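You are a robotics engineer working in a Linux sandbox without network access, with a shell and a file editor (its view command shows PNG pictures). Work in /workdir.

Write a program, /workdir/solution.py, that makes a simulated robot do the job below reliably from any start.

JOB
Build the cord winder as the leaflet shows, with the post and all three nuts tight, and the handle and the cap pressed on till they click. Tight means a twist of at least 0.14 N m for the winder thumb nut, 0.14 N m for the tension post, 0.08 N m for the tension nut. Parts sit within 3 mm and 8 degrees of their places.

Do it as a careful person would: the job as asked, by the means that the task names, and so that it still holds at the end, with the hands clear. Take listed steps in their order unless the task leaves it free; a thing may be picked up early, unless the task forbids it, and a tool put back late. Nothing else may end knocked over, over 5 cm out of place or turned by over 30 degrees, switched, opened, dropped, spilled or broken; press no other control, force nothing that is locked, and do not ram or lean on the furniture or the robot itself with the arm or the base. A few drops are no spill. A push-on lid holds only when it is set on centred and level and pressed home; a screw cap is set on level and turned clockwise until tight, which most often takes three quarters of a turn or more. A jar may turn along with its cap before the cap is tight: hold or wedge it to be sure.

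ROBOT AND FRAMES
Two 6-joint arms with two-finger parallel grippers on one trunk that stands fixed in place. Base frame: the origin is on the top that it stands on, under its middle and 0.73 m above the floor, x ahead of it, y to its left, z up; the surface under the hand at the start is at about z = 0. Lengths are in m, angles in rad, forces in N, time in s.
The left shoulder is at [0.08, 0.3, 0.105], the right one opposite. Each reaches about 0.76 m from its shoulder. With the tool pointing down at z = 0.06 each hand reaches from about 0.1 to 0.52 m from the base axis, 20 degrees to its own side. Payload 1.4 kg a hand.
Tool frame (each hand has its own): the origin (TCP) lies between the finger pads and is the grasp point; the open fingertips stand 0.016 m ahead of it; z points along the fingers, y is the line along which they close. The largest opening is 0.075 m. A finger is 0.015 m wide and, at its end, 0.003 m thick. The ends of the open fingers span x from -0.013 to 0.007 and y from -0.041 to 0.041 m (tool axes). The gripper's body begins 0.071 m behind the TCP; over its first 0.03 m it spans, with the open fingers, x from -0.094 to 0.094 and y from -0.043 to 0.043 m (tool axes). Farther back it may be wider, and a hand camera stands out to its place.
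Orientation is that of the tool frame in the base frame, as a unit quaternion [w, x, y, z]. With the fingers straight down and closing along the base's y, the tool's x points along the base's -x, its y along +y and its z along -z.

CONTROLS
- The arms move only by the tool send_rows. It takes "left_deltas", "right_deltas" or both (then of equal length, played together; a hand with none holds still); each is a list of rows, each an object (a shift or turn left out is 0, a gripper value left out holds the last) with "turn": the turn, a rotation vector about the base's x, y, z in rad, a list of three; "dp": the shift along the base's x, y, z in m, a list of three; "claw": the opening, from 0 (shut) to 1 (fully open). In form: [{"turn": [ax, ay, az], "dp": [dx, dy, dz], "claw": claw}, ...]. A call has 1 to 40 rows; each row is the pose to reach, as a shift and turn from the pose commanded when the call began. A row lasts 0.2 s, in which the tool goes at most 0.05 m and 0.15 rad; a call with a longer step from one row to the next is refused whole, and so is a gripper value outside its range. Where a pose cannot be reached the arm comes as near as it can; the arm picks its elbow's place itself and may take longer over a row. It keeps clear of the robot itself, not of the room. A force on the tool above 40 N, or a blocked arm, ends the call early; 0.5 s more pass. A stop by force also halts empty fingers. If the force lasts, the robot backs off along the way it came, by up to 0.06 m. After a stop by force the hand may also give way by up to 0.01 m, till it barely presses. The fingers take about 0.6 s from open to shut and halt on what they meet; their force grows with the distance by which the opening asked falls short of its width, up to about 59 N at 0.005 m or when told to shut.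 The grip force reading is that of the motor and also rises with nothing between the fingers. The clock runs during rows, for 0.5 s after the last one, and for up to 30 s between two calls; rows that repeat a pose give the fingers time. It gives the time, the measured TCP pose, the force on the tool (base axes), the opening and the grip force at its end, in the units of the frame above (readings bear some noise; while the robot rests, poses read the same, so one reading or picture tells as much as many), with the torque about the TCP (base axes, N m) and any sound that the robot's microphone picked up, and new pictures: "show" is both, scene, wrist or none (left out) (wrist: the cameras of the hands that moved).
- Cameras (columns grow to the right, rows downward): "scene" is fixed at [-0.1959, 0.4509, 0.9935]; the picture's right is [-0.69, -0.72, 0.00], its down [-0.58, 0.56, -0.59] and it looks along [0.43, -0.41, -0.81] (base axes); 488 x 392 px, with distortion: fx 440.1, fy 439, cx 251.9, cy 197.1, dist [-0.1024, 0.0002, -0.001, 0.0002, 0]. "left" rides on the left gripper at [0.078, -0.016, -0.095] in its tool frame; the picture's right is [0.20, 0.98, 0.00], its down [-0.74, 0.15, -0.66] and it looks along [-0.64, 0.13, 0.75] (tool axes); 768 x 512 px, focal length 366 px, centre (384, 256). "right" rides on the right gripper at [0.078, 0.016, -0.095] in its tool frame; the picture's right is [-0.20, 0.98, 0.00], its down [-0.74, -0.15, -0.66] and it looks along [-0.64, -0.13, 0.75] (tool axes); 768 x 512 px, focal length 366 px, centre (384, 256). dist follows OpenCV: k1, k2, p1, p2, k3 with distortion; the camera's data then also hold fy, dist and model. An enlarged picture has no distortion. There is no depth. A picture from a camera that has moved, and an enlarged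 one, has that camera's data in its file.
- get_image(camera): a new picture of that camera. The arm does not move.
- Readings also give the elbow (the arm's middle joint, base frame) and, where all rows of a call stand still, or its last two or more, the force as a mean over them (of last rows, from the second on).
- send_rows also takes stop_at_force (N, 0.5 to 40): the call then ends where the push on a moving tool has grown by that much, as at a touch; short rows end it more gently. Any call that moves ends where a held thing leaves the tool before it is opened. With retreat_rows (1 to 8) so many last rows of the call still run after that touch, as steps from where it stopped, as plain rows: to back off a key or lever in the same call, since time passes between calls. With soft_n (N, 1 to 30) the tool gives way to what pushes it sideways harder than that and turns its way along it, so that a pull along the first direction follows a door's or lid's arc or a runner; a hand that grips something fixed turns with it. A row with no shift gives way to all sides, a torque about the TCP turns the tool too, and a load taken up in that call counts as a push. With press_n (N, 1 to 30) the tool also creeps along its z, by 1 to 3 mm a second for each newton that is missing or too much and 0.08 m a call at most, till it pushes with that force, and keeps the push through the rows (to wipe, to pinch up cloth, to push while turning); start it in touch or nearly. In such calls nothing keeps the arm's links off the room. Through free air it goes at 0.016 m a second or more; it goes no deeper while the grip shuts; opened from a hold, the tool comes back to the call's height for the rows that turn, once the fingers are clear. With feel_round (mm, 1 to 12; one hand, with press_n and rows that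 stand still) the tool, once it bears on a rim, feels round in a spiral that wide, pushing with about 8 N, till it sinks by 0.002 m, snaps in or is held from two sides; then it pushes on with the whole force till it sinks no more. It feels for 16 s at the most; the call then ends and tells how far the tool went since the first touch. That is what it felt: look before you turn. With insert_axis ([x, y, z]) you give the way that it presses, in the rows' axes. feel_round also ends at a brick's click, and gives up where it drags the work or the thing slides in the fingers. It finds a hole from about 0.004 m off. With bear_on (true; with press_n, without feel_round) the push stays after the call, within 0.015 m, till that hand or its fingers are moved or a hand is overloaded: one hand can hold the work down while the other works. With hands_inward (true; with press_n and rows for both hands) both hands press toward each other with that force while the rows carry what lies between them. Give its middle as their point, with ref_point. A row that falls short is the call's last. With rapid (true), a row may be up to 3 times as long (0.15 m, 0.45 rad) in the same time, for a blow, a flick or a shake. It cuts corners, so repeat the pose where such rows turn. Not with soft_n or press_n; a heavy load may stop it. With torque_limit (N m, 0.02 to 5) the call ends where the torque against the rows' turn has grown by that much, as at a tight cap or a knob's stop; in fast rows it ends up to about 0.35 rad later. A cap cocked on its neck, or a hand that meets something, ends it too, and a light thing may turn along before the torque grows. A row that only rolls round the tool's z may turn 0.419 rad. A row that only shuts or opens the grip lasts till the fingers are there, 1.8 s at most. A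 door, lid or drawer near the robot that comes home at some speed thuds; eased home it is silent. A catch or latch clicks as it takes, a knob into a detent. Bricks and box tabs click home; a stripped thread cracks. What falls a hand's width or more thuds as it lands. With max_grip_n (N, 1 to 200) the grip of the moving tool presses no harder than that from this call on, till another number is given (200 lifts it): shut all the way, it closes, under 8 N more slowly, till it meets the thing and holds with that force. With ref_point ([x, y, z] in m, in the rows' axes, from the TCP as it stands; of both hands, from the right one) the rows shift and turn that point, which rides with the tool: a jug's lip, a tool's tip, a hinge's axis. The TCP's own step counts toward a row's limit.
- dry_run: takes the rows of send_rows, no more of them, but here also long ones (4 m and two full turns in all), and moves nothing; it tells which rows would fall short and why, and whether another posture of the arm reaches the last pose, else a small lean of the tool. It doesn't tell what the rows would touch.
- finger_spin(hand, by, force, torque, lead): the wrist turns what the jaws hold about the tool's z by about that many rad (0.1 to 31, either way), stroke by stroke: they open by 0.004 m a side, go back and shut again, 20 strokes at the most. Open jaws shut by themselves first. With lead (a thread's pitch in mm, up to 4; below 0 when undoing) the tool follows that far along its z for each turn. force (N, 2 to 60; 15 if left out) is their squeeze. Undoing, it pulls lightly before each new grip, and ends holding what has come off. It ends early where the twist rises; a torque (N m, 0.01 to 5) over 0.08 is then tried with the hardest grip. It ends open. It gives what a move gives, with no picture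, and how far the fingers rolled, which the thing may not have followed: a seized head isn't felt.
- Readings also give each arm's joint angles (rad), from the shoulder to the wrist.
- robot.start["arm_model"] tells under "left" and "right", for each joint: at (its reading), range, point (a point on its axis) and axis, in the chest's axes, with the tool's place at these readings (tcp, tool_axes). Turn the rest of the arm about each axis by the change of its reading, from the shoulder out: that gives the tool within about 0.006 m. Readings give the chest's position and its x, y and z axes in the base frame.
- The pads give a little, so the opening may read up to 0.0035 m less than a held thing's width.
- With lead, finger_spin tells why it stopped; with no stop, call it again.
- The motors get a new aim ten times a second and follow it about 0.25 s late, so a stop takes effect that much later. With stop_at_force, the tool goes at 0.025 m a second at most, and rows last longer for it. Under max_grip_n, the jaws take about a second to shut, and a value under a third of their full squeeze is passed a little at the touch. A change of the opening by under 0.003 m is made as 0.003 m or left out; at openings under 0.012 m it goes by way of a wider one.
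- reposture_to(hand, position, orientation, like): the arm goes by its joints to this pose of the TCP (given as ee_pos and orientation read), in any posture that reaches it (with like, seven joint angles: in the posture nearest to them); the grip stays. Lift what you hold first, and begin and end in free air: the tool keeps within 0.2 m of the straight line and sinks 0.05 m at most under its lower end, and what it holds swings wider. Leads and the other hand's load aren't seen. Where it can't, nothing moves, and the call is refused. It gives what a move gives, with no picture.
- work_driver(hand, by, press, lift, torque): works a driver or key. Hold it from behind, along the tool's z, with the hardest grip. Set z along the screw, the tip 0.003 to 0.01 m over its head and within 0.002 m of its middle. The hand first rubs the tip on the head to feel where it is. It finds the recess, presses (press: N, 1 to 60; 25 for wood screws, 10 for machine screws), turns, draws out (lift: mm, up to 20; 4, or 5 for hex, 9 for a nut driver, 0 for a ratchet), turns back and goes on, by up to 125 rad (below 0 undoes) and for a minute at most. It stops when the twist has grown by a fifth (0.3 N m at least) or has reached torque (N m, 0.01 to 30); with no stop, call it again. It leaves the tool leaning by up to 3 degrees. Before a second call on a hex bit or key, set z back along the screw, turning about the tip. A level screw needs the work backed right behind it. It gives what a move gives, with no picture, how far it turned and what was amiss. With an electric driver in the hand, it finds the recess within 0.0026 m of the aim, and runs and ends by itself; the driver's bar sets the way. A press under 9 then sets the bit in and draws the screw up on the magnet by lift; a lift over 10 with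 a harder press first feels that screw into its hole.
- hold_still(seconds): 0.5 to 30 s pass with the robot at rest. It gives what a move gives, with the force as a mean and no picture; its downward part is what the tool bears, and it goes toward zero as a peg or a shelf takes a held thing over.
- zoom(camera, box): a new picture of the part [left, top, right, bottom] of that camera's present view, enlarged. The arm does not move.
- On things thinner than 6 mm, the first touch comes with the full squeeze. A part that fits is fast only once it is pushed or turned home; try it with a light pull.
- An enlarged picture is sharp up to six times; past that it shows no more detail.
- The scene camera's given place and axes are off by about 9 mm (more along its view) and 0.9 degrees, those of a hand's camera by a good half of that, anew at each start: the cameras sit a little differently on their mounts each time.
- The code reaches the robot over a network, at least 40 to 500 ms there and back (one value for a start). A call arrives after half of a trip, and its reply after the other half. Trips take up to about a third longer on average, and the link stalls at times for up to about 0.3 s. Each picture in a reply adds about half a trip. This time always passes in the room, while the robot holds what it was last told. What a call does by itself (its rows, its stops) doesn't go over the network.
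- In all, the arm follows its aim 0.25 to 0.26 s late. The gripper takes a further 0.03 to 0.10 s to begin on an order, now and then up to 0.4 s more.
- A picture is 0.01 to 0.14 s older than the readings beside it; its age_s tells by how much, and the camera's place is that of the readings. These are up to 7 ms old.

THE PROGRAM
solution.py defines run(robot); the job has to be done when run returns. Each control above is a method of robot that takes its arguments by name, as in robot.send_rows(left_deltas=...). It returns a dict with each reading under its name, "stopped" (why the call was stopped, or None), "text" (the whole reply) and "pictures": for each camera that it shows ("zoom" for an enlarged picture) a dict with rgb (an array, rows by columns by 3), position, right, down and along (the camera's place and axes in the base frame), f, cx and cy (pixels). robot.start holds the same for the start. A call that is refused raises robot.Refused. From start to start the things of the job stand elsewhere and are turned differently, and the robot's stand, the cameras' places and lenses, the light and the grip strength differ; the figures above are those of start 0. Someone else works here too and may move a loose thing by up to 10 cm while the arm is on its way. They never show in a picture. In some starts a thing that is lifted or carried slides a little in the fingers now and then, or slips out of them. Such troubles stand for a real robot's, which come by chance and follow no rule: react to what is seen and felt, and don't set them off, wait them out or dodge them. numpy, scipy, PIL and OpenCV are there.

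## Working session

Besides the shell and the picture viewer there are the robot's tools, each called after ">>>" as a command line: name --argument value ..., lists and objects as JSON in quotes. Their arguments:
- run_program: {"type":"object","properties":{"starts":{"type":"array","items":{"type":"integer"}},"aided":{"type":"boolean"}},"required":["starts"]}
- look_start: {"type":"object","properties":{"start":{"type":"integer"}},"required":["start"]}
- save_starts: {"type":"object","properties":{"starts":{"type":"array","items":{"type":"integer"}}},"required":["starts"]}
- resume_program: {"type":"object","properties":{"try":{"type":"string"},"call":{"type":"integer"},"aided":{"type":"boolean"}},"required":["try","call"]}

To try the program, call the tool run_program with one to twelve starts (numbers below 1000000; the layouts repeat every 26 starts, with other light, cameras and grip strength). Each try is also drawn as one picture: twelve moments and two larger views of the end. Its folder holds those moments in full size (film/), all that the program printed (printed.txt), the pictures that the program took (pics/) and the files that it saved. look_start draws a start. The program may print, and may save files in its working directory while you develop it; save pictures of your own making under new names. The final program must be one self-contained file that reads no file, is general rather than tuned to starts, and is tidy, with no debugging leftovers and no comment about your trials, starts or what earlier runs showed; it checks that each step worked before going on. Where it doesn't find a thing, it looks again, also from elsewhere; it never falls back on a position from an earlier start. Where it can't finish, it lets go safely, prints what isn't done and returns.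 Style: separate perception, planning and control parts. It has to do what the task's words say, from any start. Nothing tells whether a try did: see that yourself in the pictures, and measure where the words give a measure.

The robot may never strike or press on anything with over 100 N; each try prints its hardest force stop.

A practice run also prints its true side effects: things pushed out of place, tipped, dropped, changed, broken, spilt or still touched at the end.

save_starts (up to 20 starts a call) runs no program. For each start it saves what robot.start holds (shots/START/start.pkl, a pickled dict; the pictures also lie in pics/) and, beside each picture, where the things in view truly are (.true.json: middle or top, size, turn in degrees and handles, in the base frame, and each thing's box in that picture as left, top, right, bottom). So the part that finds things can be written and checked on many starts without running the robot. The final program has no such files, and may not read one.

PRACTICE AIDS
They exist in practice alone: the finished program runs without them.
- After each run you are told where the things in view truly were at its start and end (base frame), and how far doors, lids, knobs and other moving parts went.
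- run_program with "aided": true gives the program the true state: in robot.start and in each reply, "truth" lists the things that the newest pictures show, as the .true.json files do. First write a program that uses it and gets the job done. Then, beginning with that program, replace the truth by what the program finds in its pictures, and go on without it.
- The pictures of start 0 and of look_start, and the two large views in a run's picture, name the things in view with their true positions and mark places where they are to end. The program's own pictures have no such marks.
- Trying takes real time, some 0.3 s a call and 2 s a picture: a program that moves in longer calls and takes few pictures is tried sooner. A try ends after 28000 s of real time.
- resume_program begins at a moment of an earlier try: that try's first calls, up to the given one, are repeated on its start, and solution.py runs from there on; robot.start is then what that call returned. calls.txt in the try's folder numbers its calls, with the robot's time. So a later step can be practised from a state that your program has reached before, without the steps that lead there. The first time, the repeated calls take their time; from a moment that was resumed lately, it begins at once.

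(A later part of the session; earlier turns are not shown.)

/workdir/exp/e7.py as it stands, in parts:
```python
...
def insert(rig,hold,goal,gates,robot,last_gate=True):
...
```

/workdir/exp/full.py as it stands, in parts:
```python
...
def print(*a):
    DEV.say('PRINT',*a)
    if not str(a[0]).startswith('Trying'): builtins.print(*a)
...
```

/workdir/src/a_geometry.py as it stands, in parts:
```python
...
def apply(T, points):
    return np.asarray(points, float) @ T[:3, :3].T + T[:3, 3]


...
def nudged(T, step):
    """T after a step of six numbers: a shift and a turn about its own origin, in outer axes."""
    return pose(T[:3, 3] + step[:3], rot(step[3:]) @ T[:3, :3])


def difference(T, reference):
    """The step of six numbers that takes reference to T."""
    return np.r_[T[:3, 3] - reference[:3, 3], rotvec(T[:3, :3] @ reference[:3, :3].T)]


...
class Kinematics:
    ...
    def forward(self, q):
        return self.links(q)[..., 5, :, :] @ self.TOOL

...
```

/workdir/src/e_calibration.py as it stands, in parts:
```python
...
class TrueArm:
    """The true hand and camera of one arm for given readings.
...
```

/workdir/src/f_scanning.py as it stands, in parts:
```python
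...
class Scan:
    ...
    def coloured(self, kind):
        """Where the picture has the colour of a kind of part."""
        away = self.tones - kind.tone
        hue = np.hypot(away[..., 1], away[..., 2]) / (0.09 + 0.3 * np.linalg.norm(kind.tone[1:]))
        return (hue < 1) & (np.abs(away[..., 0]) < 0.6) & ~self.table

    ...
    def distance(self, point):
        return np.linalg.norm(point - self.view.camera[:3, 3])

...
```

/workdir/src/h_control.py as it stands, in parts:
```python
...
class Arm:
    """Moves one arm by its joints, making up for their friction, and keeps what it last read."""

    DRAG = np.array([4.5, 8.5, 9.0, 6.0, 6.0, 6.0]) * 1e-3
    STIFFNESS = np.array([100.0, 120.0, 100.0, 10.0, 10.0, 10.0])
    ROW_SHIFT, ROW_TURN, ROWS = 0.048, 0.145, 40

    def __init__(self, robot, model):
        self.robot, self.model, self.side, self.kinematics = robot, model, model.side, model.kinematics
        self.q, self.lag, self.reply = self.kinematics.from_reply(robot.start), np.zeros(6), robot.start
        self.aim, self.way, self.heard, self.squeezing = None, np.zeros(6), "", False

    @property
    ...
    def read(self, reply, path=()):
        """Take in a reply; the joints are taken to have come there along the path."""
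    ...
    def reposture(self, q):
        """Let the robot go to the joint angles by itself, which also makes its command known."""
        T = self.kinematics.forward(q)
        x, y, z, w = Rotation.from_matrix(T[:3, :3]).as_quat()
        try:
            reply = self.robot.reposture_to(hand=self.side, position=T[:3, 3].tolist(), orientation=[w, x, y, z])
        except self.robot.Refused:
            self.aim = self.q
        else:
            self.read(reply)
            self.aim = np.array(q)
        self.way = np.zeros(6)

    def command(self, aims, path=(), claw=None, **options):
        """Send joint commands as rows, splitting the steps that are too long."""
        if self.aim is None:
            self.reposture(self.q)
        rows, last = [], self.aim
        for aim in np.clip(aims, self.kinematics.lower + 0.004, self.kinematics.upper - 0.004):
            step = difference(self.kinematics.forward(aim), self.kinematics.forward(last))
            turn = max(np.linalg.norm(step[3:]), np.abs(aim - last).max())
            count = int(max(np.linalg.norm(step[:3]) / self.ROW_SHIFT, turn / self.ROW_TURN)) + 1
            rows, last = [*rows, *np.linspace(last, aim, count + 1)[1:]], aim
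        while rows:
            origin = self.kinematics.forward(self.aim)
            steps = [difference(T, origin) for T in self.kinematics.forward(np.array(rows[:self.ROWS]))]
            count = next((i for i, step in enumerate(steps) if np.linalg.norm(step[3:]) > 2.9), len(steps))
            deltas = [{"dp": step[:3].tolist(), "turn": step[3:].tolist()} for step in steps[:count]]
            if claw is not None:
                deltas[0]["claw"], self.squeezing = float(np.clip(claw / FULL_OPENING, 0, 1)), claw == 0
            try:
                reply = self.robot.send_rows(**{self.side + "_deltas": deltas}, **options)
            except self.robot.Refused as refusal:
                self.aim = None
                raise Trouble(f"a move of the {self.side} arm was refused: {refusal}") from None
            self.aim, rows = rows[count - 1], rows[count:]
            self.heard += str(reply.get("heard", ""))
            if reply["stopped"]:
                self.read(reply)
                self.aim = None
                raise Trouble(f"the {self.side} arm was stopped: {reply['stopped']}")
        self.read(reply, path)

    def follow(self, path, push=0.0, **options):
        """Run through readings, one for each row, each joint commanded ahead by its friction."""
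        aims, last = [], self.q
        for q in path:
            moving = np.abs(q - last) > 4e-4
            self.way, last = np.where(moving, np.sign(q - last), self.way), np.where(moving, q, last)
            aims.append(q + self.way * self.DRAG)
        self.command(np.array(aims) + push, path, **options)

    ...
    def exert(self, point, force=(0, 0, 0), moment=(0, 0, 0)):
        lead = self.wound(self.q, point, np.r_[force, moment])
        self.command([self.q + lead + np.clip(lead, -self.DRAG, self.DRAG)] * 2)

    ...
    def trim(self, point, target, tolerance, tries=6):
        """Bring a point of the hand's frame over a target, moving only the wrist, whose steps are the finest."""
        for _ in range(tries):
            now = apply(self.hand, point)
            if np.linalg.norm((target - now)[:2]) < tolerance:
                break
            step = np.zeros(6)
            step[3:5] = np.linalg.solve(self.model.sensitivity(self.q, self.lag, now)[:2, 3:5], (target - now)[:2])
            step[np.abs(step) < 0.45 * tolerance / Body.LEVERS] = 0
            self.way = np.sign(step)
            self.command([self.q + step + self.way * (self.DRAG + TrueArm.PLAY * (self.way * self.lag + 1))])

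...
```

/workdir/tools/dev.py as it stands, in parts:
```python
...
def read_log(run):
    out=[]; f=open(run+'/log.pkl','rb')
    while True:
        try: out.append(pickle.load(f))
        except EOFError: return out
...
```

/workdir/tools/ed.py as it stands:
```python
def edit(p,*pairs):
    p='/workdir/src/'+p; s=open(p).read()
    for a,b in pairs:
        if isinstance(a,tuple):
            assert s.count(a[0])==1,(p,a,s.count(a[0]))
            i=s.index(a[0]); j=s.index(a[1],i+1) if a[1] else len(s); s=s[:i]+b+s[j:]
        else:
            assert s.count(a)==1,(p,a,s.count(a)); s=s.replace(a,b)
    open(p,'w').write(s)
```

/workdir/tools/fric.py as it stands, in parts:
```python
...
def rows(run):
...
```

```bash
cd /workdir && cat src/f_scanning.py; grep -n "def \|^class " src/f_finding.py; grep -n "def hiding" -A12 src/f_finding.py; sed -n 113,130p src/c_models.py
```

```text
# ======================================================================================
# Perception: what lies on the table
# ======================================================================================

def grown(mask, pixels):
    """A mask widened by some pixels, or narrowed if they are fewer than none."""
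    disc = cv2.getStructuringElement(cv2.MORPH_ELLIPSE, (2 * abs(int(pixels)) + 1,) * 2)
    return (cv2.dilate if pixels > 0 else cv2.erode)(mask.astype(np.uint8), disc) > 0


def tones_against_table(view):
    """A view's tones less those of the table; the grey fingers tell what the table looks like in this light."""
    tones = view.picture.tones()
    fingers = grown(view.picture.paint(np.zeros(tones.shape[:2], np.uint8), *view.hand_parts[0]), -4)
    table, samples = np.median(tones[fingers], axis=0) + np.float32([0.74, 0.12, 0.28]), tones[::6, ::6].reshape(-1, 3)
    for reach in (0.1, 0.06):
        near = samples[np.linalg.norm((samples - table) * [0.2, 1, 1], axis=1) < reach]
        table = np.median(near, axis=0) if len(near) > 200 else table
    return tones - table


def even_ground(tones, region, tone, leeway):
    """Where in a region the tones are those of a ground that changes only slowly about a tone."""
    def near(reference, reach):
        away = tones - reference
        return region & (np.hypot(away[..., 1], away[..., 2]) < reach * leeway) & (away[..., 0] > -0.7) & (away[..., 0] < 0.6)

    weights = near(tone, 1.4).astype(np.float32)[..., None]
    sums = cv2.blur(np.concatenate([tones * weights, weights], -1), (81, 81))
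    return near((sums[..., :3] + 0.02 * tone) / (sums[..., 3:] + 0.02), 1.0)


@functools.lru_cache(2)
def face_and_features(mesh):
    """The top face of the plate or the board, and what stands on it."""
    slab, *features = mesh.solids
    return Mesh(np.concatenate([slab[2:] - [0, 0, 0.1], slab[2:]])[[1, 0, 2, 3]]), Mesh(*features, *[LETTERING] * (mesh is PLATE))


class Scan:
    """A wide view, taken apart into bare ground, known things and what is strange."""

    def __init__(self, view):
        self.view, self.tones = view, tones_against_table(view)
        self.hand = view.hand_mask(view.picture, 7)
        slopes = sum(cv2.Sobel(self.tones, cv2.CV_32F, *order, scale=1 / 8) ** 2 for order in ((1, 0), (0, 1))).sum(-1)
        self.sharp = slopes > 0.035 ** 2 + 12 * np.median(slopes[::4, ::4])
        self.table = grown(grown(even_ground(self.tones, ~self.hand, np.zeros(3, np.float32), 0.07) & ~self.sharp, -3), 3)
        self.known = self.strange = np.zeros_like(self.hand)

    def outline(self, mesh, T):
        return self.view.picture.paint(np.zeros(self.hand.shape, np.uint8), mesh, inv(self.view.camera) @ T) > 0

    @functools.lru_cache(16)
    def coloured(self, kind):
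        """Where the picture has the colour of a kind of part."""
        away = self.tones - kind.tone
        hue = np.hypot(away[..., 1], away[..., 2]) / (0.09 + 0.3 * np.linalg.norm(kind.tone[1:]))
        return (hue < 1) & (np.abs(away[..., 0]) < 0.6) & ~self.table

    def scale(self, point):
        """Pixels to a metre at a point."""
        return self.view.picture.f / max(apply(inv(self.view.camera), point)[2], 0.05)

    def bare_on(self, fixture):
        """Where the plate or the board shows as it is, with nothing on it."""
        margin = 2 + 2.5 * MM * self.scale(fixture.middle)
        face, features = (self.outline(mesh, fixture.pose) for mesh in face_and_features(fixture.mesh))
        inside = grown(face, -margin) & ~grown(features, margin) & ~self.hand
        rest = grown(self.outline(fixture.mesh, fixture.pose), margin) & ~inside
        if inside.sum() < 200:
            return rest
        tone = np.median(self.tones[inside], axis=0)
        hues, hue = self.tones[..., 1:], tone[1:]
        away = hues - np.clip(hues @ hue / (hue @ hue), 0, 1)[..., None] * hue
        return even_ground(self.tones, inside, tone, 0.1) & ~self.sharp | rest & (np.hypot(away[..., 0], away[..., 1]) < 0.13)

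    def hidden(self, things):
        """What the hand, its arm and the tall fixtures hide."""
        mask = self.outline(UPPER_ARM, self.view.arm.links(self.view.q)[1])
        for thing in things:
            if thing.mesh in (SHOULDER, POLE, LEAFLET, CONE, FOLDED_ARM):
                mask |= self.outline(thing.mesh, thing.pose)
        return grown(mask, 6) | self.hand

    def explain(self, part):
        """Strike a part off what is strange."""
        self.known = self.known | grown(self.outline(part.mesh, part.pose), 3 + 3.5 * MM * self.scale(part.middle))
        self.strange = self.strange & ~self.known

    def compare(self, things, tabletop):
        """Mark as strange what none of the things explains; tabletop holds the search grid's cells on the table."""
        for thing in things:
            if thing.kind:
                self.explain(thing)
            elif thing.mesh in (PLATE, BOARD):
                self.known = self.known | self.bare_on(thing)
        ground = self.view.on_level(np.indices(self.hand.shape[::-1]).T, 5 * MM)
        strange = tabletop[SEARCH_GRID.index(ground)] & ~self.table & ~self.hidden(things) & ~self.known
        self.strange = grown(grown(grown(strange, 2), -4), 2)

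    def plain(self, part, things):
        """Where a part is not hidden by the hand or by another thing."""
        covers = [self.outline(mesh, self.view.camera @ T) for mesh, T in hiding(self.view, things, part.middle, part.mesh.size)
                  if mesh not in (PLATE, BOARD) and np.linalg.norm(apply(T, mesh.centre)) < self.distance(part.middle) + 20 * MM]
        return ~self.hand & ~np.any(covers, axis=0)

    def distance(self, point):
        return np.linalg.norm(point - self.view.camera[:3, 3])

    def lacks(self, part, things):
        """Whether the place of a part is in plain view and has nothing of its colour."""
        if self.distance(part.middle) > 0.5 or not self.view.picture.contains(self.view.pixels(part.middle), 25):
            return False
        place = grown(self.outline(part.mesh, part.pose), 6 * MM * self.scale(part.middle))
        plain = place & self.plain(part, things) & ~self.hidden(things)
        return plain.sum() > 0.8 * place.sum() and (plain & self.coloured(part.kind)).sum() < 0.03 * place.sum()

    def has_colour(self, part, things):
        """Whether what can be seen of a fitted part has its colour."""
        inside = self.outline(part.mesh, part.pose) & self.plain(part, [thing for thing in things if thing.middle[2] > part.middle[2]])
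        DEV.say('  colour', inside.sum(), self.coloured(part.kind)[inside].mean() if inside.any() else 0)  #DEV
        return inside.any() and self.coloured(part.kind)[inside].mean() > 0.25

    def leads(self, blob):
        """The kinds of part that a patch of the picture may show, each with the point at which to look for it."""
        found = {}
        for kind in dict.fromkeys(KIT):
            piece = (blob & self.coloured(kind)).astype(np.float32)
            left, top, width, height = cv2.boundingRect(piece.astype(np.uint8))
            scale = self.scale(self.view.on_level([left + width / 2, top + height / 2], 10 * MM))
            if piece.sum() > (0.12 * kind.mesh.size ** 2 + 10e-6) * scale ** 2 and max(width, height) < 0.17 * scale:
                pixel = cv2.minMaxLoc(cv2.stackBlur(piece, (2 * int(1.3 * kind.mesh.size * scale) + 1,) * 2))[3]
                found[kind] = self.view.on_level(pixel, 5 * MM + kind.mesh.centre[2] / 2)
        return found

    def bears_out(self, part):
        """Whether a fitted part fills a strange patch of its own colour that ends at its outline."""
        inside, scale = self.outline(part.mesh, part.pose) & ~self.hand, self.scale(part.middle)
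        around = grown(inside, 4 + 5 * MM * scale) & ~grown(inside, 2 + 1.5 * MM * scale)
        coloured = self.coloured(part.kind)
        if not inside.any():
            return False
        DEV.share = np.array([coloured[inside].mean(), self.strange[inside].mean(), (coloured & ~self.known)[around].mean()])  #DEV
        filled = coloured[inside].mean() > 0.4 and self.strange[inside].mean() > (0.3 if part.kind in (HANDLE, CORE) else 0.55)
        return filled and (coloured & ~self.known)[around].mean() < 0.3


def blobs_of(mask):
    """The connected patches of a mask, the largest first."""
    count, labels, stats, _ = cv2.connectedComponentsWithStats(mask.astype(np.uint8))
    return [labels == i for i in sorted(range(1, count), key=lambda i: -stats[i, cv2.CC_STAT_AREA])[:30]]


def tabletop_of(bare):
    """The cells of the search grid that lie on the table, from those that were seen bare."""
    patches = blobs_of(grown(grown(bare, -2), 2))
    cells = np.argwhere(np.any([patch for patch in patches if patch.sum() > 0.2 * patches[0].sum()], axis=0))
    hull = cv2.convexHull(cells[:, ::-1].astype(np.int32))
    return grown(cv2.fillConvexPoly(np.zeros(bare.shape, np.uint8), hull, 1), -2)


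def possible_cones(stand, bare, tabletop):
    """The foremost places beside the leaflet at which cones of cord may stand, as the table was not seen bare there."""
    covered = (ndimage.distance_transform_edt(~bare) * SEARCH_GRID.pitch > 41 * MM) & grown(tabletop, 30)
    cones = []
    for x in np.r_[-625:-264:30, 265:720:20]:
        points = apply(stand, lattice([x], np.arange(-15, 110, 5), [0]) * MM)
        cones += [Thing(CONE, upright(*point[:2])) for point in points[covered[SEARCH_GRID.index(points)]][:1]]
    return cones


def likely_parts(view, picture, leads, things, guesses):
    """Of the kinds that the leads name, those that fit an enlarged picture, the one that explains most of it first."""
    fits = [(fit, kind) for kind, point in leads.items()
            for fit in search_part(view, picture, kind, point, 9 * MM + 0.4 * kind.mesh.size, things, guesses)[:1]]
    fits = sorted((item for item in fits if item[0].support > 0.35 and item[0].visible > 0.7), key=lambda item: -item[0].evidence)
    DEV.fits = {kind: fit for fit, kind in fits}  #DEV
    return [Thing(kind.mesh, view.camera @ fit.pose, kind) for fit, kind in fits]


class Poll:
    """How a part lies, as several views tell it."""

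    def __init__(self, kind):
        self.kind, self.votes = kind, []

    def alike(self, a, b):
        agreement = a[:3, 2] @ b[:3, 2]
        return (abs(agreement) if self.kind.reversible else agreement) > 0.95 and (self.kind is not CRANK or a[:3, 0] @ b[:3, 0] > 0.95)

    def add(self, view, fits, weight):
        fresh = []
        for fit in fits:
            T = view.camera @ fit.pose
            if fit.support > 0.33 and not any(self.alike(T, other) for other, _ in fresh):
                fresh.append((T, weight * (fit.support - 0.27) * max(fit.evidence, 0) / max(fits[0].evidence, 1e-9)))
        self.votes += fresh

    def result(self):
        """The likeliest pose, and by how much it leads."""
        totals = [sum(weight for other, weight in self.votes if self.alike(T, other)) + 1e-3 * own for T, own in self.votes]
        best = self.votes[int(np.argmax(totals))][0]
        rivals = [total for (T, _), total in zip(self.votes, totals) if not self.alike(T, best)]
        return best @ self.kind.flip if self.kind.reversible and best[2, 2] < 0 else best, max(totals) - max(rivals, default=0.0)
10:class Thing:
13:    def __init__(self, mesh, T, kind=None):
17:    def middle(self):
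21:def hiding(view, things, point, radius):
29:def tone_slopes(view, weights, z):
38:def outline_search(views, sides, weights, z, yaws, count):
57:def box_sides(half_x, half_y):
62:def fit_in_view(view, mesh, place, spread, reaches, picture=None, others=(), count=400):
68:def find_plate(view):
79:def sight_plate(calibration, view, others=()):
98:def find_board(views):
112:def find_leaflet(views):
118:    def scores(places, offset):
149:def coarse_pitch(mesh):
153:def fit_closely(picture, mesh, T, prior, spread, others):
162:def turns_to_try(kind, T):
171:def level_under(things, point):
180:def ground_of(part, things):
186:def holders_near(things, kind, point, radius):
192:def along_sight(view, T, point, rise):
198:def resting_guesses(view, kind, point, things):
209:def leaning_guesses(view, kind, point, things):
218:def at_rest(view, kind, T, things):
235:def sunk(kind, T, things):
242:def bore_contrast(picture, kind, T):
251:def fit_part(view, picture, kind, T, things):
270:def search_part(view, picture, kind, point, radius, things, guesses=resting_guesses):
290:def refit_part(view, picture, part, radius, things, doubt):
310:def fit_seated(view, picture, kind, seat, things, rises=(0,), turns=None):
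324:def fit_load(view, picture, kind, hand):
328:    def fit_near(prior, shift, turn):
21:def hiding(view, things, point, radius):
22-    """The hand and the things that may hide something within a radius of a point, with their poses in the camera's axes."""
23-    eye, back = view.camera[:3, 3], inv(view.camera)
24-    sight = np.linspace(point, eye, 24)
25-    near = [thing for thing in things if thing.mesh.distance(apply(inv(thing.pose), sight)).min() < radius + 8 * MM]
26-    return view.hand_parts + [(thing.mesh, back @ thing.pose) for thing in near]
27-
28-
29-def tone_slopes(view, weights, z):
30-    """Seen from above, which way a mix of the tones rises at each cell, with a length of at most one."""
31-    clear = ~view.hand_mask(view.picture, 8)
32-    tone = view.from_above(cv2.blur(view.picture.tones() @ np.float32(weights), (3, 3)), SEARCH_GRID, z)
33-    known = cv2.erode(view.from_above(clear.astype(np.float32), SEARCH_GRID, z), np.ones((5, 5))) > 0.99
        self.tone, self.height = np.float32(tone), mesh.vertices[:, 2].max()
        self.flip = turned(np.eye(4), np.pi * EX, [0, 0, self.height / 2])
        self.skin = np.c_[self.spread_points(60), np.zeros(60)]
        self.rests = []
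        for normal in [-EZ, *mesh.resting_normals()]:
            if all(self.apart(normal, -rest[2, :3]) > 12 * DEG for rest in self.rests):
                self.rests.append(self.grounded(pose(rotation=rot(swing_between(normal, -EZ))), 0.0))

    def apart(self, a, b):
        """How much two directions in the part's frame differ, given its symmetry."""
        if self.sides:
            return angle_between(a, b)
        a, b = (abs(v[2]) if self.reversible else v[2] for v in (a, b))
        return abs(np.arcsin(np.clip(a, -1, 1)) - np.arcsin(np.clip(b, -1, 1)))

    def spread_points(self, count):
        points = np.vstack([self.mesh.vertices, self.mesh.middles])
        distances, chosen = np.linalg.norm(points - self.mesh.centre, axis=1), []
```

```bash
cd /workdir && cat tools/fric.py tools/resid.py tools/calls.py tools/rp.py; grep -n "class Recorder" -A45 tools/dev.py
```

```text
import sys; sys.path.insert(0,'/workdir/tools')
import dev,numpy as np,cv2,glob
dev.load_src(globals(),'a')
def rows(run):
    L=dev.read_log(run); K={s:Kinematics(s,L[0][3]) for s in('left','right')}; C={}; Q={}; out=[]; held={'left':0,'right':0}
    for n,name,kw,r,t in L:
        if name=='reposture_to':
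            w,x,y,z=kw['orientation']; C[kw['hand']]=pose(kw['position'],Rotation.from_quat([x,y,z,w]).as_matrix())
        if name=='send_rows' and 'clock' in r:
            s='left' if 'left_deltas' in kw else 'right'; D=kw[s+'_deltas']
            if s not in C: continue
            P=[nudged(C[s],np.r_[np.round(d['dp'],4),d['turn']]) for d in D]; C[s]=P[-1]; q=K[s].from_reply(r)
            if r['stopped']: del C[s]; continue
            if len(D)>=5 and s in Q and r[s+'_ee_pos'][2]>0.11:
                A=K[s].inverse(np.array(P[-4:])); step=A[-1]-A[0]
                out.append((s=='left',n,*q,*(A[-1]-q),*step,*(q-Q[s]),r[s+'_finger_force']))
            Q[s]=q
    return np.array(out)
if __name__=='__main__':
    runs=[d for a in sys.argv[1:] for d in sorted(glob.glob('runs/'+a+'*'))][:4]
    im=np.full((260*len(runs),1500,3),255,np.uint8)
    for k,run in enumerate(runs):
        a=rows(run); q,e,st,mv=a[:,2:8],a[:,8:14],a[:,14:20],a[:,20:26]
        X=[q[:,1],0.264*np.sin(q[:,1])+0.25*np.cos(q[:,1]+q[:,2]-0.24),q[:,1]+q[:,2],q[:,1:4].sum(1),q[:,4],q[:,4]]
        for j in range(6):
            x=(X[j]-X[j].min())/np.ptp(X[j]); oy=260*k+130
            for v in(-20,-10,0,10,20): cv2.line(im,(250*j+5,oy-v*5),(250*j+245,oy-v*5),(200,200,200))
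            cv2.putText(im,'%d: %.2f..%.2f'%(j,X[j].min(),X[j].max()),(250*j+5,oy-112),0,0.45,(0,0,0))
            for i in np.flatnonzero((np.abs(st[:,j])>0.012)&(st[:,j]*mv[:,j]>0)&(np.abs(mv[:,j])>0.03)):
                cv2.circle(im,(int(250*j+10+230*x[i]),int(oy-e[i,j]*5e3)),3,(0,0,255) if st[i,j]>0 else (255,0,0),1 if a[i,0] else -1)
    cv2.imwrite('v/a.png',im)
# usage: resid.py run side a b : aim and reading per joint (mrad), and the hand's height
import sys; sys.path.insert(0,'/workdir/tools')
import dev,numpy as np
np.set_printoptions(suppress=True,linewidth=200,precision=0)
dev.load_src(globals(),'a')
L=dev.read_log('runs/'+sys.argv[1]); s=sys.argv[2]; a,b=map(int,sys.argv[3:5]); K=Kinematics(s,L[0][3]); q0=None
for n,name,kw,r,t in L:
    if name=='reposture_to' and kw['hand']==s:
        w,x,y,z=kw['orientation']; C=pose(kw['position'],Rotation.from_quat([x,y,z,w]).as_matrix())
    if name=='send_rows' and s+'_deltas' in kw:
        d=kw[s+'_deltas'][-1]; C=nudged(C,np.r_[np.round(d['dp'],4),d['turn']]); q=K.from_reply(r)
        if a<=n<=b: print(n,len(kw[s+'_deltas']),'moved',(q-q0)*1e3,'aim-q',(K.inverse(C)-q)*1e3,'z cmd %.1f read %.1f'%(C[2,3]*1e3,r[s+'_ee_pos'][2]*1e3),'F',r[s+'_contact_force'],'M',r[s+'_moment'])
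        q0=q
# usage: calls.py run a b : joint readings and forces per call
import sys; sys.path.insert(0,'/workdir/tools')
import dev,numpy as np
np.set_printoptions(suppress=True,linewidth=200,precision=1)
run=sys.argv[1]; run=run if '/' in run else 'runs/'+run
a,b=map(int,sys.argv[2:4]); g={}; dev.load_src(g,'a')
K=None
for n,name,kw,r,t in dev.read_log(run):
    if name=='start': K={s:g['Kinematics'](r,s) if False else None for s in('left','right')}
    if a<=n<=b and name=='send_rows':
        s='left' if 'left_deltas' in kw else 'right'; d=kw[s+'_deltas']
        print(n,s[0],len(d),'claw %.2f'%d[0]['claw'] if 'claw' in d[0] else '','dp',np.array(d[-1]['dp'])*1e3,'p',np.array(r[s+'_ee_pos'])*1e3,'q',' '.join('%.3f'%x for x in r[s+'_joint angles']),'F',np.array(r[s+'_contact_force']),'gap %.1f'%(r[s+'_finger_gap']*1e3),r.get('stopped') or '',r.get('heard') or '')
# replay helpers
import sys; sys.path.insert(0,'/workdir/tools')
import dev,numpy as np,glob,pickle,time
dev.one_thread()
np.set_printoptions(suppress=True,linewidth=200,precision=1)
dev.load_src(globals())
class _D:
    def __getattr__(s,k): return lambda *a,**kw:None
DEV=_D()
KBN={k.name:k for k in KIT}
class Replay:
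    def __init__(s,run):
        s.run=run if '/' in run else '/workdir/runs/'+run; s.L=dev.read_log(s.run); s.F=dev.pic_files(s.run)
        s.start=s.L[0][3]
        for p in s.start['pictures'].values(): p['rgb']=np.zeros((512,768,3),np.uint8)
        s.views={n:kw for n,name,kw,r,t in s.L if name=='note:view'}
        s.calls={n:(name,kw,r) for n,name,kw,r,t in s.L if not name.startswith('note')}
    def notes(s,tag): return [(n,kw) for n,name,kw,r,t in s.L if name=='note:'+tag]
    def last_view(s,n,side=None): return max(m for m,v in s.views.items() if m<=n and side in(None,v['side']))
    def arm(s,n,side=None,errors=None):
        v=s.views[s.last_view(n,side)]; A=TrueArm(v['side'],s.start); A.set_errors(v['errors'] if errors is None else errors); A.mount=v['mount']; return A
    def things(s,n):
        return [Thing(KBN[k].mesh,T.astype(float),KBN[k]) if k in KBN else Thing(globals()[k],T.astype(float)) for k,T in s.views[s.last_view(n)]['things']]
    def pic(s,n):
        cam=next(iter(s.calls[n][2]['pictures'])); p=dict(s.calls[n][2]['pictures'][cam]); p['rgb']=cv2.imread(s.F[n,cam])[:,:,::-1].copy(); return Picture(p)
    def view(s,n,errors=None):
        n=s.last_view(n); v=s.views[n]; return View(s.arm(n,errors=errors),v['q'],v['lag'],v['gap'],s.pic(n))
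    def hand(s,n,side):
        A=s.arm(n,side); return A.hand(A.kinematics.from_reply(s.calls[n][2]))
def name_of(t): return t.kind.name if t.kind else next(n for n,m in globals().items() if m is t.mesh)
7:class Recorder:
8-    def __init__(s, robot):
9-        s._r=robot; s.start=robot.start; s.Refused=robot.Refused; s._f=open('log.pkl','wb'); s._t=time.time(); s._n=0
10-        s._dump('start',{},robot.start)
11-    def _dump(s,name,kw,r):
12-        d={k:v for k,v in r.items() if k!='pictures'}
13-        d['pictures']={c:{k:v for k,v in p.items() if k!='rgb'} for c,p in r.get('pictures',{}).items()}
14-        pickle.dump((s._n,name,kw,d,time.time()-s._t),s._f); s._f.flush(); s._n+=1
15-    def note(s,tag,**kw):
16-        pickle.dump((s._n-1,'note:'+tag,kw,{},time.time()-s._t),s._f); s._f.flush()
17-    def __getattr__(s,name):
18-        fn=getattr(s._r,name)
19-        def call(**kw):
20-            try: r=fn(**kw)
21-            except s.Refused as e:
22-                s._dump(name,kw,{'text':'REFUSED '+str(e)}); raise
23-            s._dump(name,kw,r); return r
24-        return call
25-def read_log(run):
26-    out=[]; f=open(run+'/log.pkl','rb')
27-    while True:
28-        try: out.append(pickle.load(f))
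29-        except EOFError: return out
30-def pic_files(run):
31-    """(call index, camera) -> png file, by order."""
32-    L=read_log(run); out={}
33-    for cam in ('left','right','scene','zoom'):
34-        files=sorted(glob.glob(run+f'/pics/*_{cam}.png'),key=lambda f:int(os.path.basename(f).split('_')[0]))
35-        calls=[n for n,name,kw,r,t in L if cam in r.get('pictures',{})]
36-        if len(files)!=len(calls): print('picture count differs',cam,len(files),len(calls))
37-        for n,f in zip(calls,files): out[n,cam]=f
38-    return out
39-def load_pic(run,n,cam,L=None,F=None):
40-    import cv2
41-    L=L or read_log(run); F=F or pic_files(run)
42-    r=next(r for m,name,kw,r,t in L if m==n and not name.startswith('note'))
43-    p=dict(r['pictures'][cam]); p['rgb']=cv2.imread(F[n,cam])[:,:,::-1].copy()
44-    return p
45-def one_thread():
46-    import ctypes,numpy,scipy.linalg
48-        lib=ctypes.CDLL(l)
49-        for f in('scipy_openblas_set_num_threads64_','scipy_openblas_set_num_threads','openblas_set_num_threads64_','openblas_set_num_threads'):
50-            if hasattr(lib,f): getattr(lib,f)(1)
```

```bash
cd /workdir; sed -n 168,340p src/f_finding.py
```

```text
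## Context 3
Memory: keep <300 MB per run (OOM kills runs: "simulator could not run this start"). Stick-slip: ~2.5 mrad rms per try; kp ~[100,120,100,10,10,10]; vertical ~0.6-0.9 N/mm.
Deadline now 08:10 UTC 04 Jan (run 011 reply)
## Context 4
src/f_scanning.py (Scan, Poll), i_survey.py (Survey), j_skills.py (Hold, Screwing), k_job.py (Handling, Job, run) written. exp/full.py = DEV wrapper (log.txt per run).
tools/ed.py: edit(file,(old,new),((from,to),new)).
    return full_circle(steps)[:steps // 2 if kind.reversible else steps]


def level_under(things, point):
    """The height of the plate or the board at a point, or else of the table."""
    for mesh, top in ((PLATE, PLATE_TOP), (BOARD, BOARD_TOP)):
        for thing in things:
            if thing.mesh is mesh and mesh.distance(apply(inv(thing.pose), [[*point[:2], 5 * MM]]))[0] < 0:
                return top * MM
    return 0.0


def ground_of(part, things):
    """The height of what a part lies on; under a disc on its peg that is the board."""
    bottom = part.kind.bottom(part.pose)
    return max(min(level_under(things, part.middle), bottom), bottom - 10 * MM)


def holders_near(things, kind, point, radius):
    """The poses in which the board's holders near a point keep a part of a kind."""
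    poses = [thing.pose @ T for thing in things if thing.mesh is BOARD for held, T in HOLDERS if held is kind]
    return [T for T in poses if np.linalg.norm((T[:3, 3] - point)[:2]) < radius]


def along_sight(view, T, point, rise):
    """T moved along the line of sight through a point till it lies higher by rise."""
    sight = point - view.camera[:3, 3]
    return shifted(T, sight * rise / min(sight[2], -0.02))


def resting_guesses(view, kind, point, things):
    """For each way to rest, the poses that a part could have with its middle on the line of sight through a point."""
    for rest in kind.rests:
        T = shifted(rest, point - apply(rest, kind.mesh.centre))
        raised = along_sight(view, T, point, BOARD_TOP * MM - kind.bottom(T))
        T = along_sight(view, T, point, level_under(things, apply(raised, kind.mesh.centre)) - kind.bottom(T))
        yield hinged(twist(EZ, apply(T, kind.mesh.centre)), turns_to_try(kind, T)) @ T
    for T in holders_near(things, kind, point, 20 * MM):
        yield [T]


def leaning_guesses(view, kind, point, things):
    """The same for a part that is propped up by something else."""
    for tilt in np.array([16, 32, 48, 70, 110, 132, 148, 164][:4 if kind.reversible else 8]) * DEG:
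        T = pose(rotation=rot(tilt * EX))
        T = shifted(T, point - apply(T, kind.mesh.centre))
        T = along_sight(view, T, point, level_under(things, point) - kind.bottom(T))
        yield hinged(twist(EZ, apply(T, kind.mesh.centre)), full_circle(int(8 + 16 * np.sin(tilt)))) @ T


def at_rest(view, kind, T, things):
    """The resting pose that is next to T as the view sees it, or None."""
    down, middle = -T[2, :3], apply(T, kind.mesh.centre)
    holders = [H for H in holders_near(things, kind, middle, 7 * MM) if H[:3, 2] @ T[:3, 2] > 0.9]
    rest = holders[0] if holders else min(kind.rests, key=lambda rest: kind.apart(down, -rest[2, :3]))
    if kind.apart(down, -rest[2, :3]) > 10 * DEG:
        return None
    face = -rest[2, :3]
    if not kind.sides:
        face = np.r_[unit(down[:2]) * np.linalg.norm(face[:2]), abs(face[2]) * np.sign(down[2]) if kind.reversible else face[2]]
    T = turned(T, swing_between(T[:3, :3] @ face, -EZ), middle)
    raised = along_sight(view, T, middle, BOARD_TOP * MM - kind.bottom(T))
    levels = [kind.bottom(rest)] if holders else [level_under(things, p) for p in (apply(raised, kind.mesh.centre), middle)]
    level = min(levels, key=lambda level: abs(level - kind.bottom(T)))
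    return along_sight(view, T, middle, level - kind.bottom(T))


def sunk(kind, T, things):
    """How deep a part would be in the table, the plate or the board."""
    skin = apply(T, kind.skin[:, :3])
    fixtures = [thing for thing in things if thing.mesh in (PLATE, BOARD)]
    return -min([kind.bottom(T)] + [thing.mesh.distance(apply(inv(thing.pose), skin)).min() for thing in fixtures])


def bore_contrast(picture, kind, T):
    """How uneven the end that faces the camera looks, and how squarely it faces it."""
    facing = -T[:3, 2] @ unit(T[:3, 3])
    spots = np.vstack([ring(radius, (facing > 0) * kind.height / MM, 16) for radius in (1, 2.2, 3.4, 5, 6)]) * MM
    lightness = np.log(sample(cv2.GaussianBlur(picture.rgb, (0, 0), 2), picture.project(apply(T, spots))).sum(-1) + 15.0)
    plane = np.c_[spots[:, :2], np.ones(len(spots))]
    return np.std(lightness - plane @ np.linalg.lstsq(plane, lightness, rcond=None)[0]), facing


def fit_part(view, picture, kind, T, things):
    """Fit a part near a pose in the world, resting on level ground unless the picture says otherwise."""
    back, R = inv(view.camera), view.camera[:3, :3].T
    others = hiding(view, things, apply(T, kind.mesh.centre), kind.mesh.size)
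    fit = fit_closely(picture, kind.mesh, back @ T, back @ T, spread_of(8 * MM, 12 * DEG), others)
    fit.evidence -= 0.15 * abs(fit.evidence)
    found = view.camera @ fit.pose
    rest, depth = at_rest(view, kind, found, things), sunk(kind, found, things)
    sunken = depth > 2 * MM
    if rest is None and not sunken:
        return fit
    leeway = 12 * DEG if rest is None else 0.6 * DEG
    rest = along_sight(view, found, apply(found, kind.mesh.centre), depth) if rest is None else rest
    spread = in_axes(R, spread_of([5 * MM, 5 * MM, 0.5 * MM], [leeway, leeway, 10 * DEG]))
    level = fit_closely(picture, kind.mesh, back @ rest, back @ rest, spread, others)
    level.evidence -= abs(level.evidence) * np.clip((abs(kind.bottom(view.camera @ level.pose) - kind.bottom(rest)) - 2 * MM) / (6 * MM), 0, 1)
    return level if sunken or level.evidence > fit.evidence else fit


def search_part(view, picture, kind, point, radius, things, guesses=resting_guesses):
    """The fits of a part within a radius of a point, the best first."""
    back, mesh, pitch = inv(view.camera), kind.mesh, coarse_pitch(kind.mesh) * 1.3
    window = picture.around(apply(back, point), mesh.size + radius, pitch)
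    others = hiding(view, things, point, mesh.size)
    pixels = int(radius * window.f / apply(back, point)[2])
    found = []
    for group in guesses(view, kind, point, things):
        slid = sorted((slide_search(window, mesh, back @ T, pixels, others) for T in group), key=lambda item: -item[0])
        rivals = [item for item in slid if item[1][:3, 2] @ slid[0][1][:3, 2] < 0]
        found += slid[:1 + (len(slid) > 8)] + rivals[:1]
    found.sort(key=lambda item: -item[0])
    fits = [fit_part(view, picture, kind, view.camera @ T, things) for score, T in found[:6] if score >= 0.6 * found[0][0]]
    for fit in fits if kind.blind else ():
        contrast, facing = bore_contrast(picture, kind, fit.pose)
        if abs(facing) > 0.2 and (contrast > 0.06) != (facing < 0):
            fit.evidence -= 0.6 * abs(fit.evidence)
    return sorted(fits, key=lambda fit: -fit.evidence)


def refit_part(view, picture, part, radius, things, doubt):
    """Fit a part that should be within a radius of where it was, turned much as it was, and as high within a doubt."""
    back, mesh, R = inv(view.camera), part.mesh, view.camera[:3, :3].T
    window = picture.around(apply(back, part.middle), mesh.size + radius, coarse_pitch(mesh) * 1.3)
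    pixels, others = int(radius * window.f / apply(back, part.middle)[2]), hiding(view, things, part.middle, mesh.size)
    fits = []
    for rise in (0, -2 * doubt, 2 * doubt):
        T = along_sight(view, part.pose, part.middle, rise)
        slid = slide_search(window, mesh, back @ T, pixels, others)[1]
        T = back @ shifted(T, apply(view.camera @ slid, mesh.centre) - apply(T, mesh.centre))
        fits.append(fit_closely(picture, mesh, T, T, in_axes(R, spread_of(6 * MM, [1.5 * DEG, 1.5 * DEG, 8 * DEG])), others))
    fit = max(fits, key=lambda fit: fit.support)
    found = view.camera @ fit.pose
    middle = apply(found, mesh.centre)
    error = np.linalg.norm(fit.pose[:3, 3]) * 0.2 * MM / max(part.kind.waists[:, 0].max(), 0.5 * mesh.size)
    DEV.say('  refit sup %.2f' % fit.support, (middle - part.middle) * 1e3, 'doubt %.1f err %.1f' % (doubt * 1e3, error * 1e3))  #DEV
    fit.pose = back @ along_sight(view, found, middle, (part.middle - middle)[2] * error ** 2 / (error ** 2 + doubt ** 2))
    return fit


def fit_seated(view, picture, kind, seat, things, rises=(0,), turns=None):
    """Fit a part that should be on the axis of its seat, about one of the rises over it, and turned in any way."""
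    back = inv(view.camera)
    others = hiding(view, things, apply(seat, kind.mesh.centre), kind.mesh.size)
    spread = in_axes(back[:3, :3], spread_of([1.0 * MM, 1.0 * MM, 4 * MM], [1.5 * DEG, 1.5 * DEG, 6 * DEG]))
    if turns is None:
        turns = np.array([0, -6, 6, -12, 12]) * DEG if kind.sides else turns_to_try(kind, seat)
    guesses = [back @ shifted(T, rise * EZ) for T in spun(seat, turns) for rise in rises]
    window = picture.around(apply(back @ seat, kind.mesh.centre), kind.mesh.size + 8 * MM + max(rises), coarse_pitch(kind.mesh) * 1.3)
    slid = sorted(((*slide_search(window, kind.mesh, T, 4, others), T) for T in guesses), key=lambda item: -item[0])
    fits = [fit_closely(picture, kind.mesh, T, prior, spread, others) for _, T, prior in slid[:3]]
    return max(fits, key=lambda fit: fit.support * min(fit.visible / 0.4, 1))


def fit_load(view, picture, kind, hand):
    """Fit a part between the fingers, given the pose that the hand should have in the part's frame."""
    to_camera = inv(view.arm.mount)

    def fit_near(prior, shift, turn):
        hinge = carry(prior[:3, 3] - apply(to_camera, Grasp.PAD))
        spread = hinge @ in_axes(to_camera[:3, :3], spread_of([shift, 0.3 * MM, shift], [0.5 * DEG, turn, 0.5 * DEG])) @ hinge.T
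        spread += in_axes(prior[:3, :3], spread_of(0, [0, 0, 6 * DEG]))
        return fit_closely(picture, kind.mesh, prior, prior, spread, view.hand_parts)

    fit = fit_near(to_camera @ inv(hand), 1.2 * MM, 2 * DEG)
    window = picture.around(apply(fit.pose, kind.mesh.centre), kind.mesh.size + 14 * MM, coarse_pitch(kind.mesh) * 1.3)
    slips = [to_camera @ shifted(turned(inv(hand), turn * DEG * EY, Grasp.PAD), [x * MM, 0, z * MM])
             for turn, x, z in lattice([-24, -16, -8, 0, 8, 16, 24], [-4, 0, 4], [0, 4])]
    score, T = max((slide_search(window, kind.mesh, T, 4, view.hand_parts, 100) for T in slips), key=lambda item: item[0])
    slipped = fit_near(T, 3 * MM, 5 * DEG)
    return slipped if slipped.support > fit.support + 0.08 else fit
```

```bash
cd /workdir && cat > /tmp/fix1.py <<'E'
exec(open('/workdir/tools/ed.py').read())
edit('h_control.py',
("    DRAG = np.array([4.5, 8.5, 9.0, 6.0, 6.0, 6.0]) * 1e-3\n",""),
("""        self.aim, self.way, self.heard, self.squeezing = None, np.zeros(6), "", False
""","""        self.aim, self.sent, self.way, self.heard, self.squeezing = None, None, np.zeros(6), "", False

    @staticmethod
    def drag(q):
        \"\"\"By how much each joint trails its command; friction grows with the load on it.\"\"\"
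        reach = 0.264 * np.sin(q[1]) + 0.25 * np.cos(q[1] + q[2] - 0.24)
        return np.array([5, max(33 * reach - 1, 4), 9.3, 5 + 6 * abs(q[1:4].sum()), 5 + 6 * abs(q[4]), 6.3]) * 1e-3
"""),
("""        T = self.kinematics.forward(q)
        x, y, z, w""","""        T = self.kinematics.forward(q)
        T[:3, 3] = np.round(T[:3, 3], 4)
        x, y, z, w"""),
("""        self.way = np.zeros(6)

    def command""","""        self.way, self.sent = np.zeros(6), self.kinematics.forward(self.aim)

    def command"""),
("""            origin = self.kinematics.forward(self.aim)
            steps = [difference(T, origin) for T in self.kinematics.forward(np.array(rows[:self.ROWS]))]
""","""            steps = np.array([difference(T, self.sent) for T in self.kinematics.forward(np.array(rows[:self.ROWS]))])
            steps = np.c_[steps[:, :3].round(4), steps[:, 3:].round(3)]
"""),
("""            self.aim, rows = rows[count - 1], rows[count:]
""","""            self.aim, self.sent, rows = rows[count - 1], nudged(self.sent, steps[count - 1]), rows[count:]
"""),
('''"""Send joint commands as rows, splitting the steps that are too long."""''','''"""Send joint commands as rows, splitting the steps that are too long and rounding them as the robot does."""'''),
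("q + self.way * self.DRAG)","q + self.way * self.drag(q))"),
("np.clip(lead, -self.DRAG, self.DRAG)","np.clip(lead, -self.drag(self.q), self.drag(self.q))"),
("(self.DRAG + TrueArm.PLAY","(self.drag(self.q) + TrueArm.PLAY"),
)
edit('f_finding.py',
("""    near = [thing for thing in things if thing.mesh.distance(apply(inv(thing.pose), sight)).min() < radius + 8 * MM]
""","""    real = [thing for thing in things if thing.mesh not in (LOW_THINGS, TALL_THINGS)]
    near = [thing for thing in real if thing.mesh.distance(apply(inv(thing.pose), sight)).min() < radius + 8 * MM]
"""))
edit('f_scanning.py',
("""        self.known = self.strange = np.zeros_like(self.hand)
""","""        self.known = self.strange = np.zeros_like(self.hand)
        self.colours = {}
"""),
(("    @functools.lru_cache(16)\n    def coloured","    def scale"),'''    def coloured(self, kind):
        """Where the picture has the colour of a kind of part."""
        if kind.tone.tobytes() not in self.colours:
            away = self.tones - kind.tone
            hue = np.hypot(away[..., 1], away[..., 2]) / (0.09 + 0.3 * np.linalg.norm(kind.tone[1:]))
            self.colours[kind.tone.tobytes()] = (hue < 1) & (np.abs(away[..., 0]) < 0.6) & ~self.table
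        return self.colours[kind.tone.tobytes()]

'''))
E
python3 /tmp/fix1.py; grep -n DRAG src/*.py exp/full.py; ls shots runs exp tools; python3 - <<'E'
import sys; sys.path.insert(0,'/workdir/tools')
import dev,glob,numpy as np
for k in range(12):
    L=dev.read_log(f'/workdir/runs/007_start{k}'); th={}
    for n,name,kw,r,t in L:
        for x in r.get('truth',[]): th.setdefault((x['name'],tuple(np.round(np.array(x['centre'][:2])/0.02))),x)
    out=[]
    for (nm,_),x in th.items():
        c=np.array(x['centre']); r=min(np.hypot(c[0]-.08,c[1]-s*.3) for s in(1,-1))
        if r>0.53 and any(w in nm for w in('gear','pinion','flange','reel core','tension','crank','nut','cap','guide')): out.append('%s %.3f t%d'%(nm.split()[-1],r,x.get('tilt',-1)))
    print(k,out)
E
```

```text
exp:
common.py
e2.py
e3.py
e4.py
e5.py
e6.py
e7.py
e8.py
full.py
raw.py

runs:
002_start1
003_start5
004_start0
005_start0
006_start0
007_start0
007_start1
007_start10
007_start11
007_start2
007_start3
007_start4
007_start5
007_start6
007_start7
007_start8
007_start9
008_start0
008_start11
009_start0
009_start27
010_start0
010_start11
010_start2
010_start4
010_start7
010_start9
011_start0
011_start10
011_start11
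011_start2
011_start3
011_start4
011_start5
011_start7
012_start0

shots:
0
1
10
11
12
2
3
4
5
6
7
8
9

tools:
__pycache__
an2.py
an5.py
board0.py
calib0.py
calls.py
chk4.py
crops.py
data.py
dev.py
drift.py
ed.py
fake.py
fingers0.py
fingers1.py
fingers2.py
fric.py
hdr.py
kin0.py
mont.py
parts0.py
parts1.py
pfit.py
pics.py
plate0.py
plate1.py
plot.py
resid.py
rp.py
s0.py
s1.py
s2.py
s3.py
s4.py
s5.py
s6.py
shapes.py
sheets.py
stiff.py
surv.py
t1.py
t10.py
t2.py
t3.py
t4.py
t5.py
t6.py
t7.py
t8.py
t9.py
useexp.sh
views0.py
viz.py
0 []
1 ['guide 0.586 t0', 'post 0.619 t90', 'nut 0.623 t0']
2 ['guide 0.586 t0', 'nut 0.559 t0', 'post 0.640 t90']
3 ['guide 0.599 t0', 'nut 0.556 t0']
4 []
5 ['core 0.560 t0']
6 ['guide 0.586 t0', 'nut 0.612 t0', 'flange 0.590 t0']
7 ['guide 0.616 t0']
8 []
9 []
10 ['flange 0.668 t0', 'spring 0.609 t0', 'guide 0.586 t0']
11 ['flange 0.617 t0', 'guide 0.586 t0']
```

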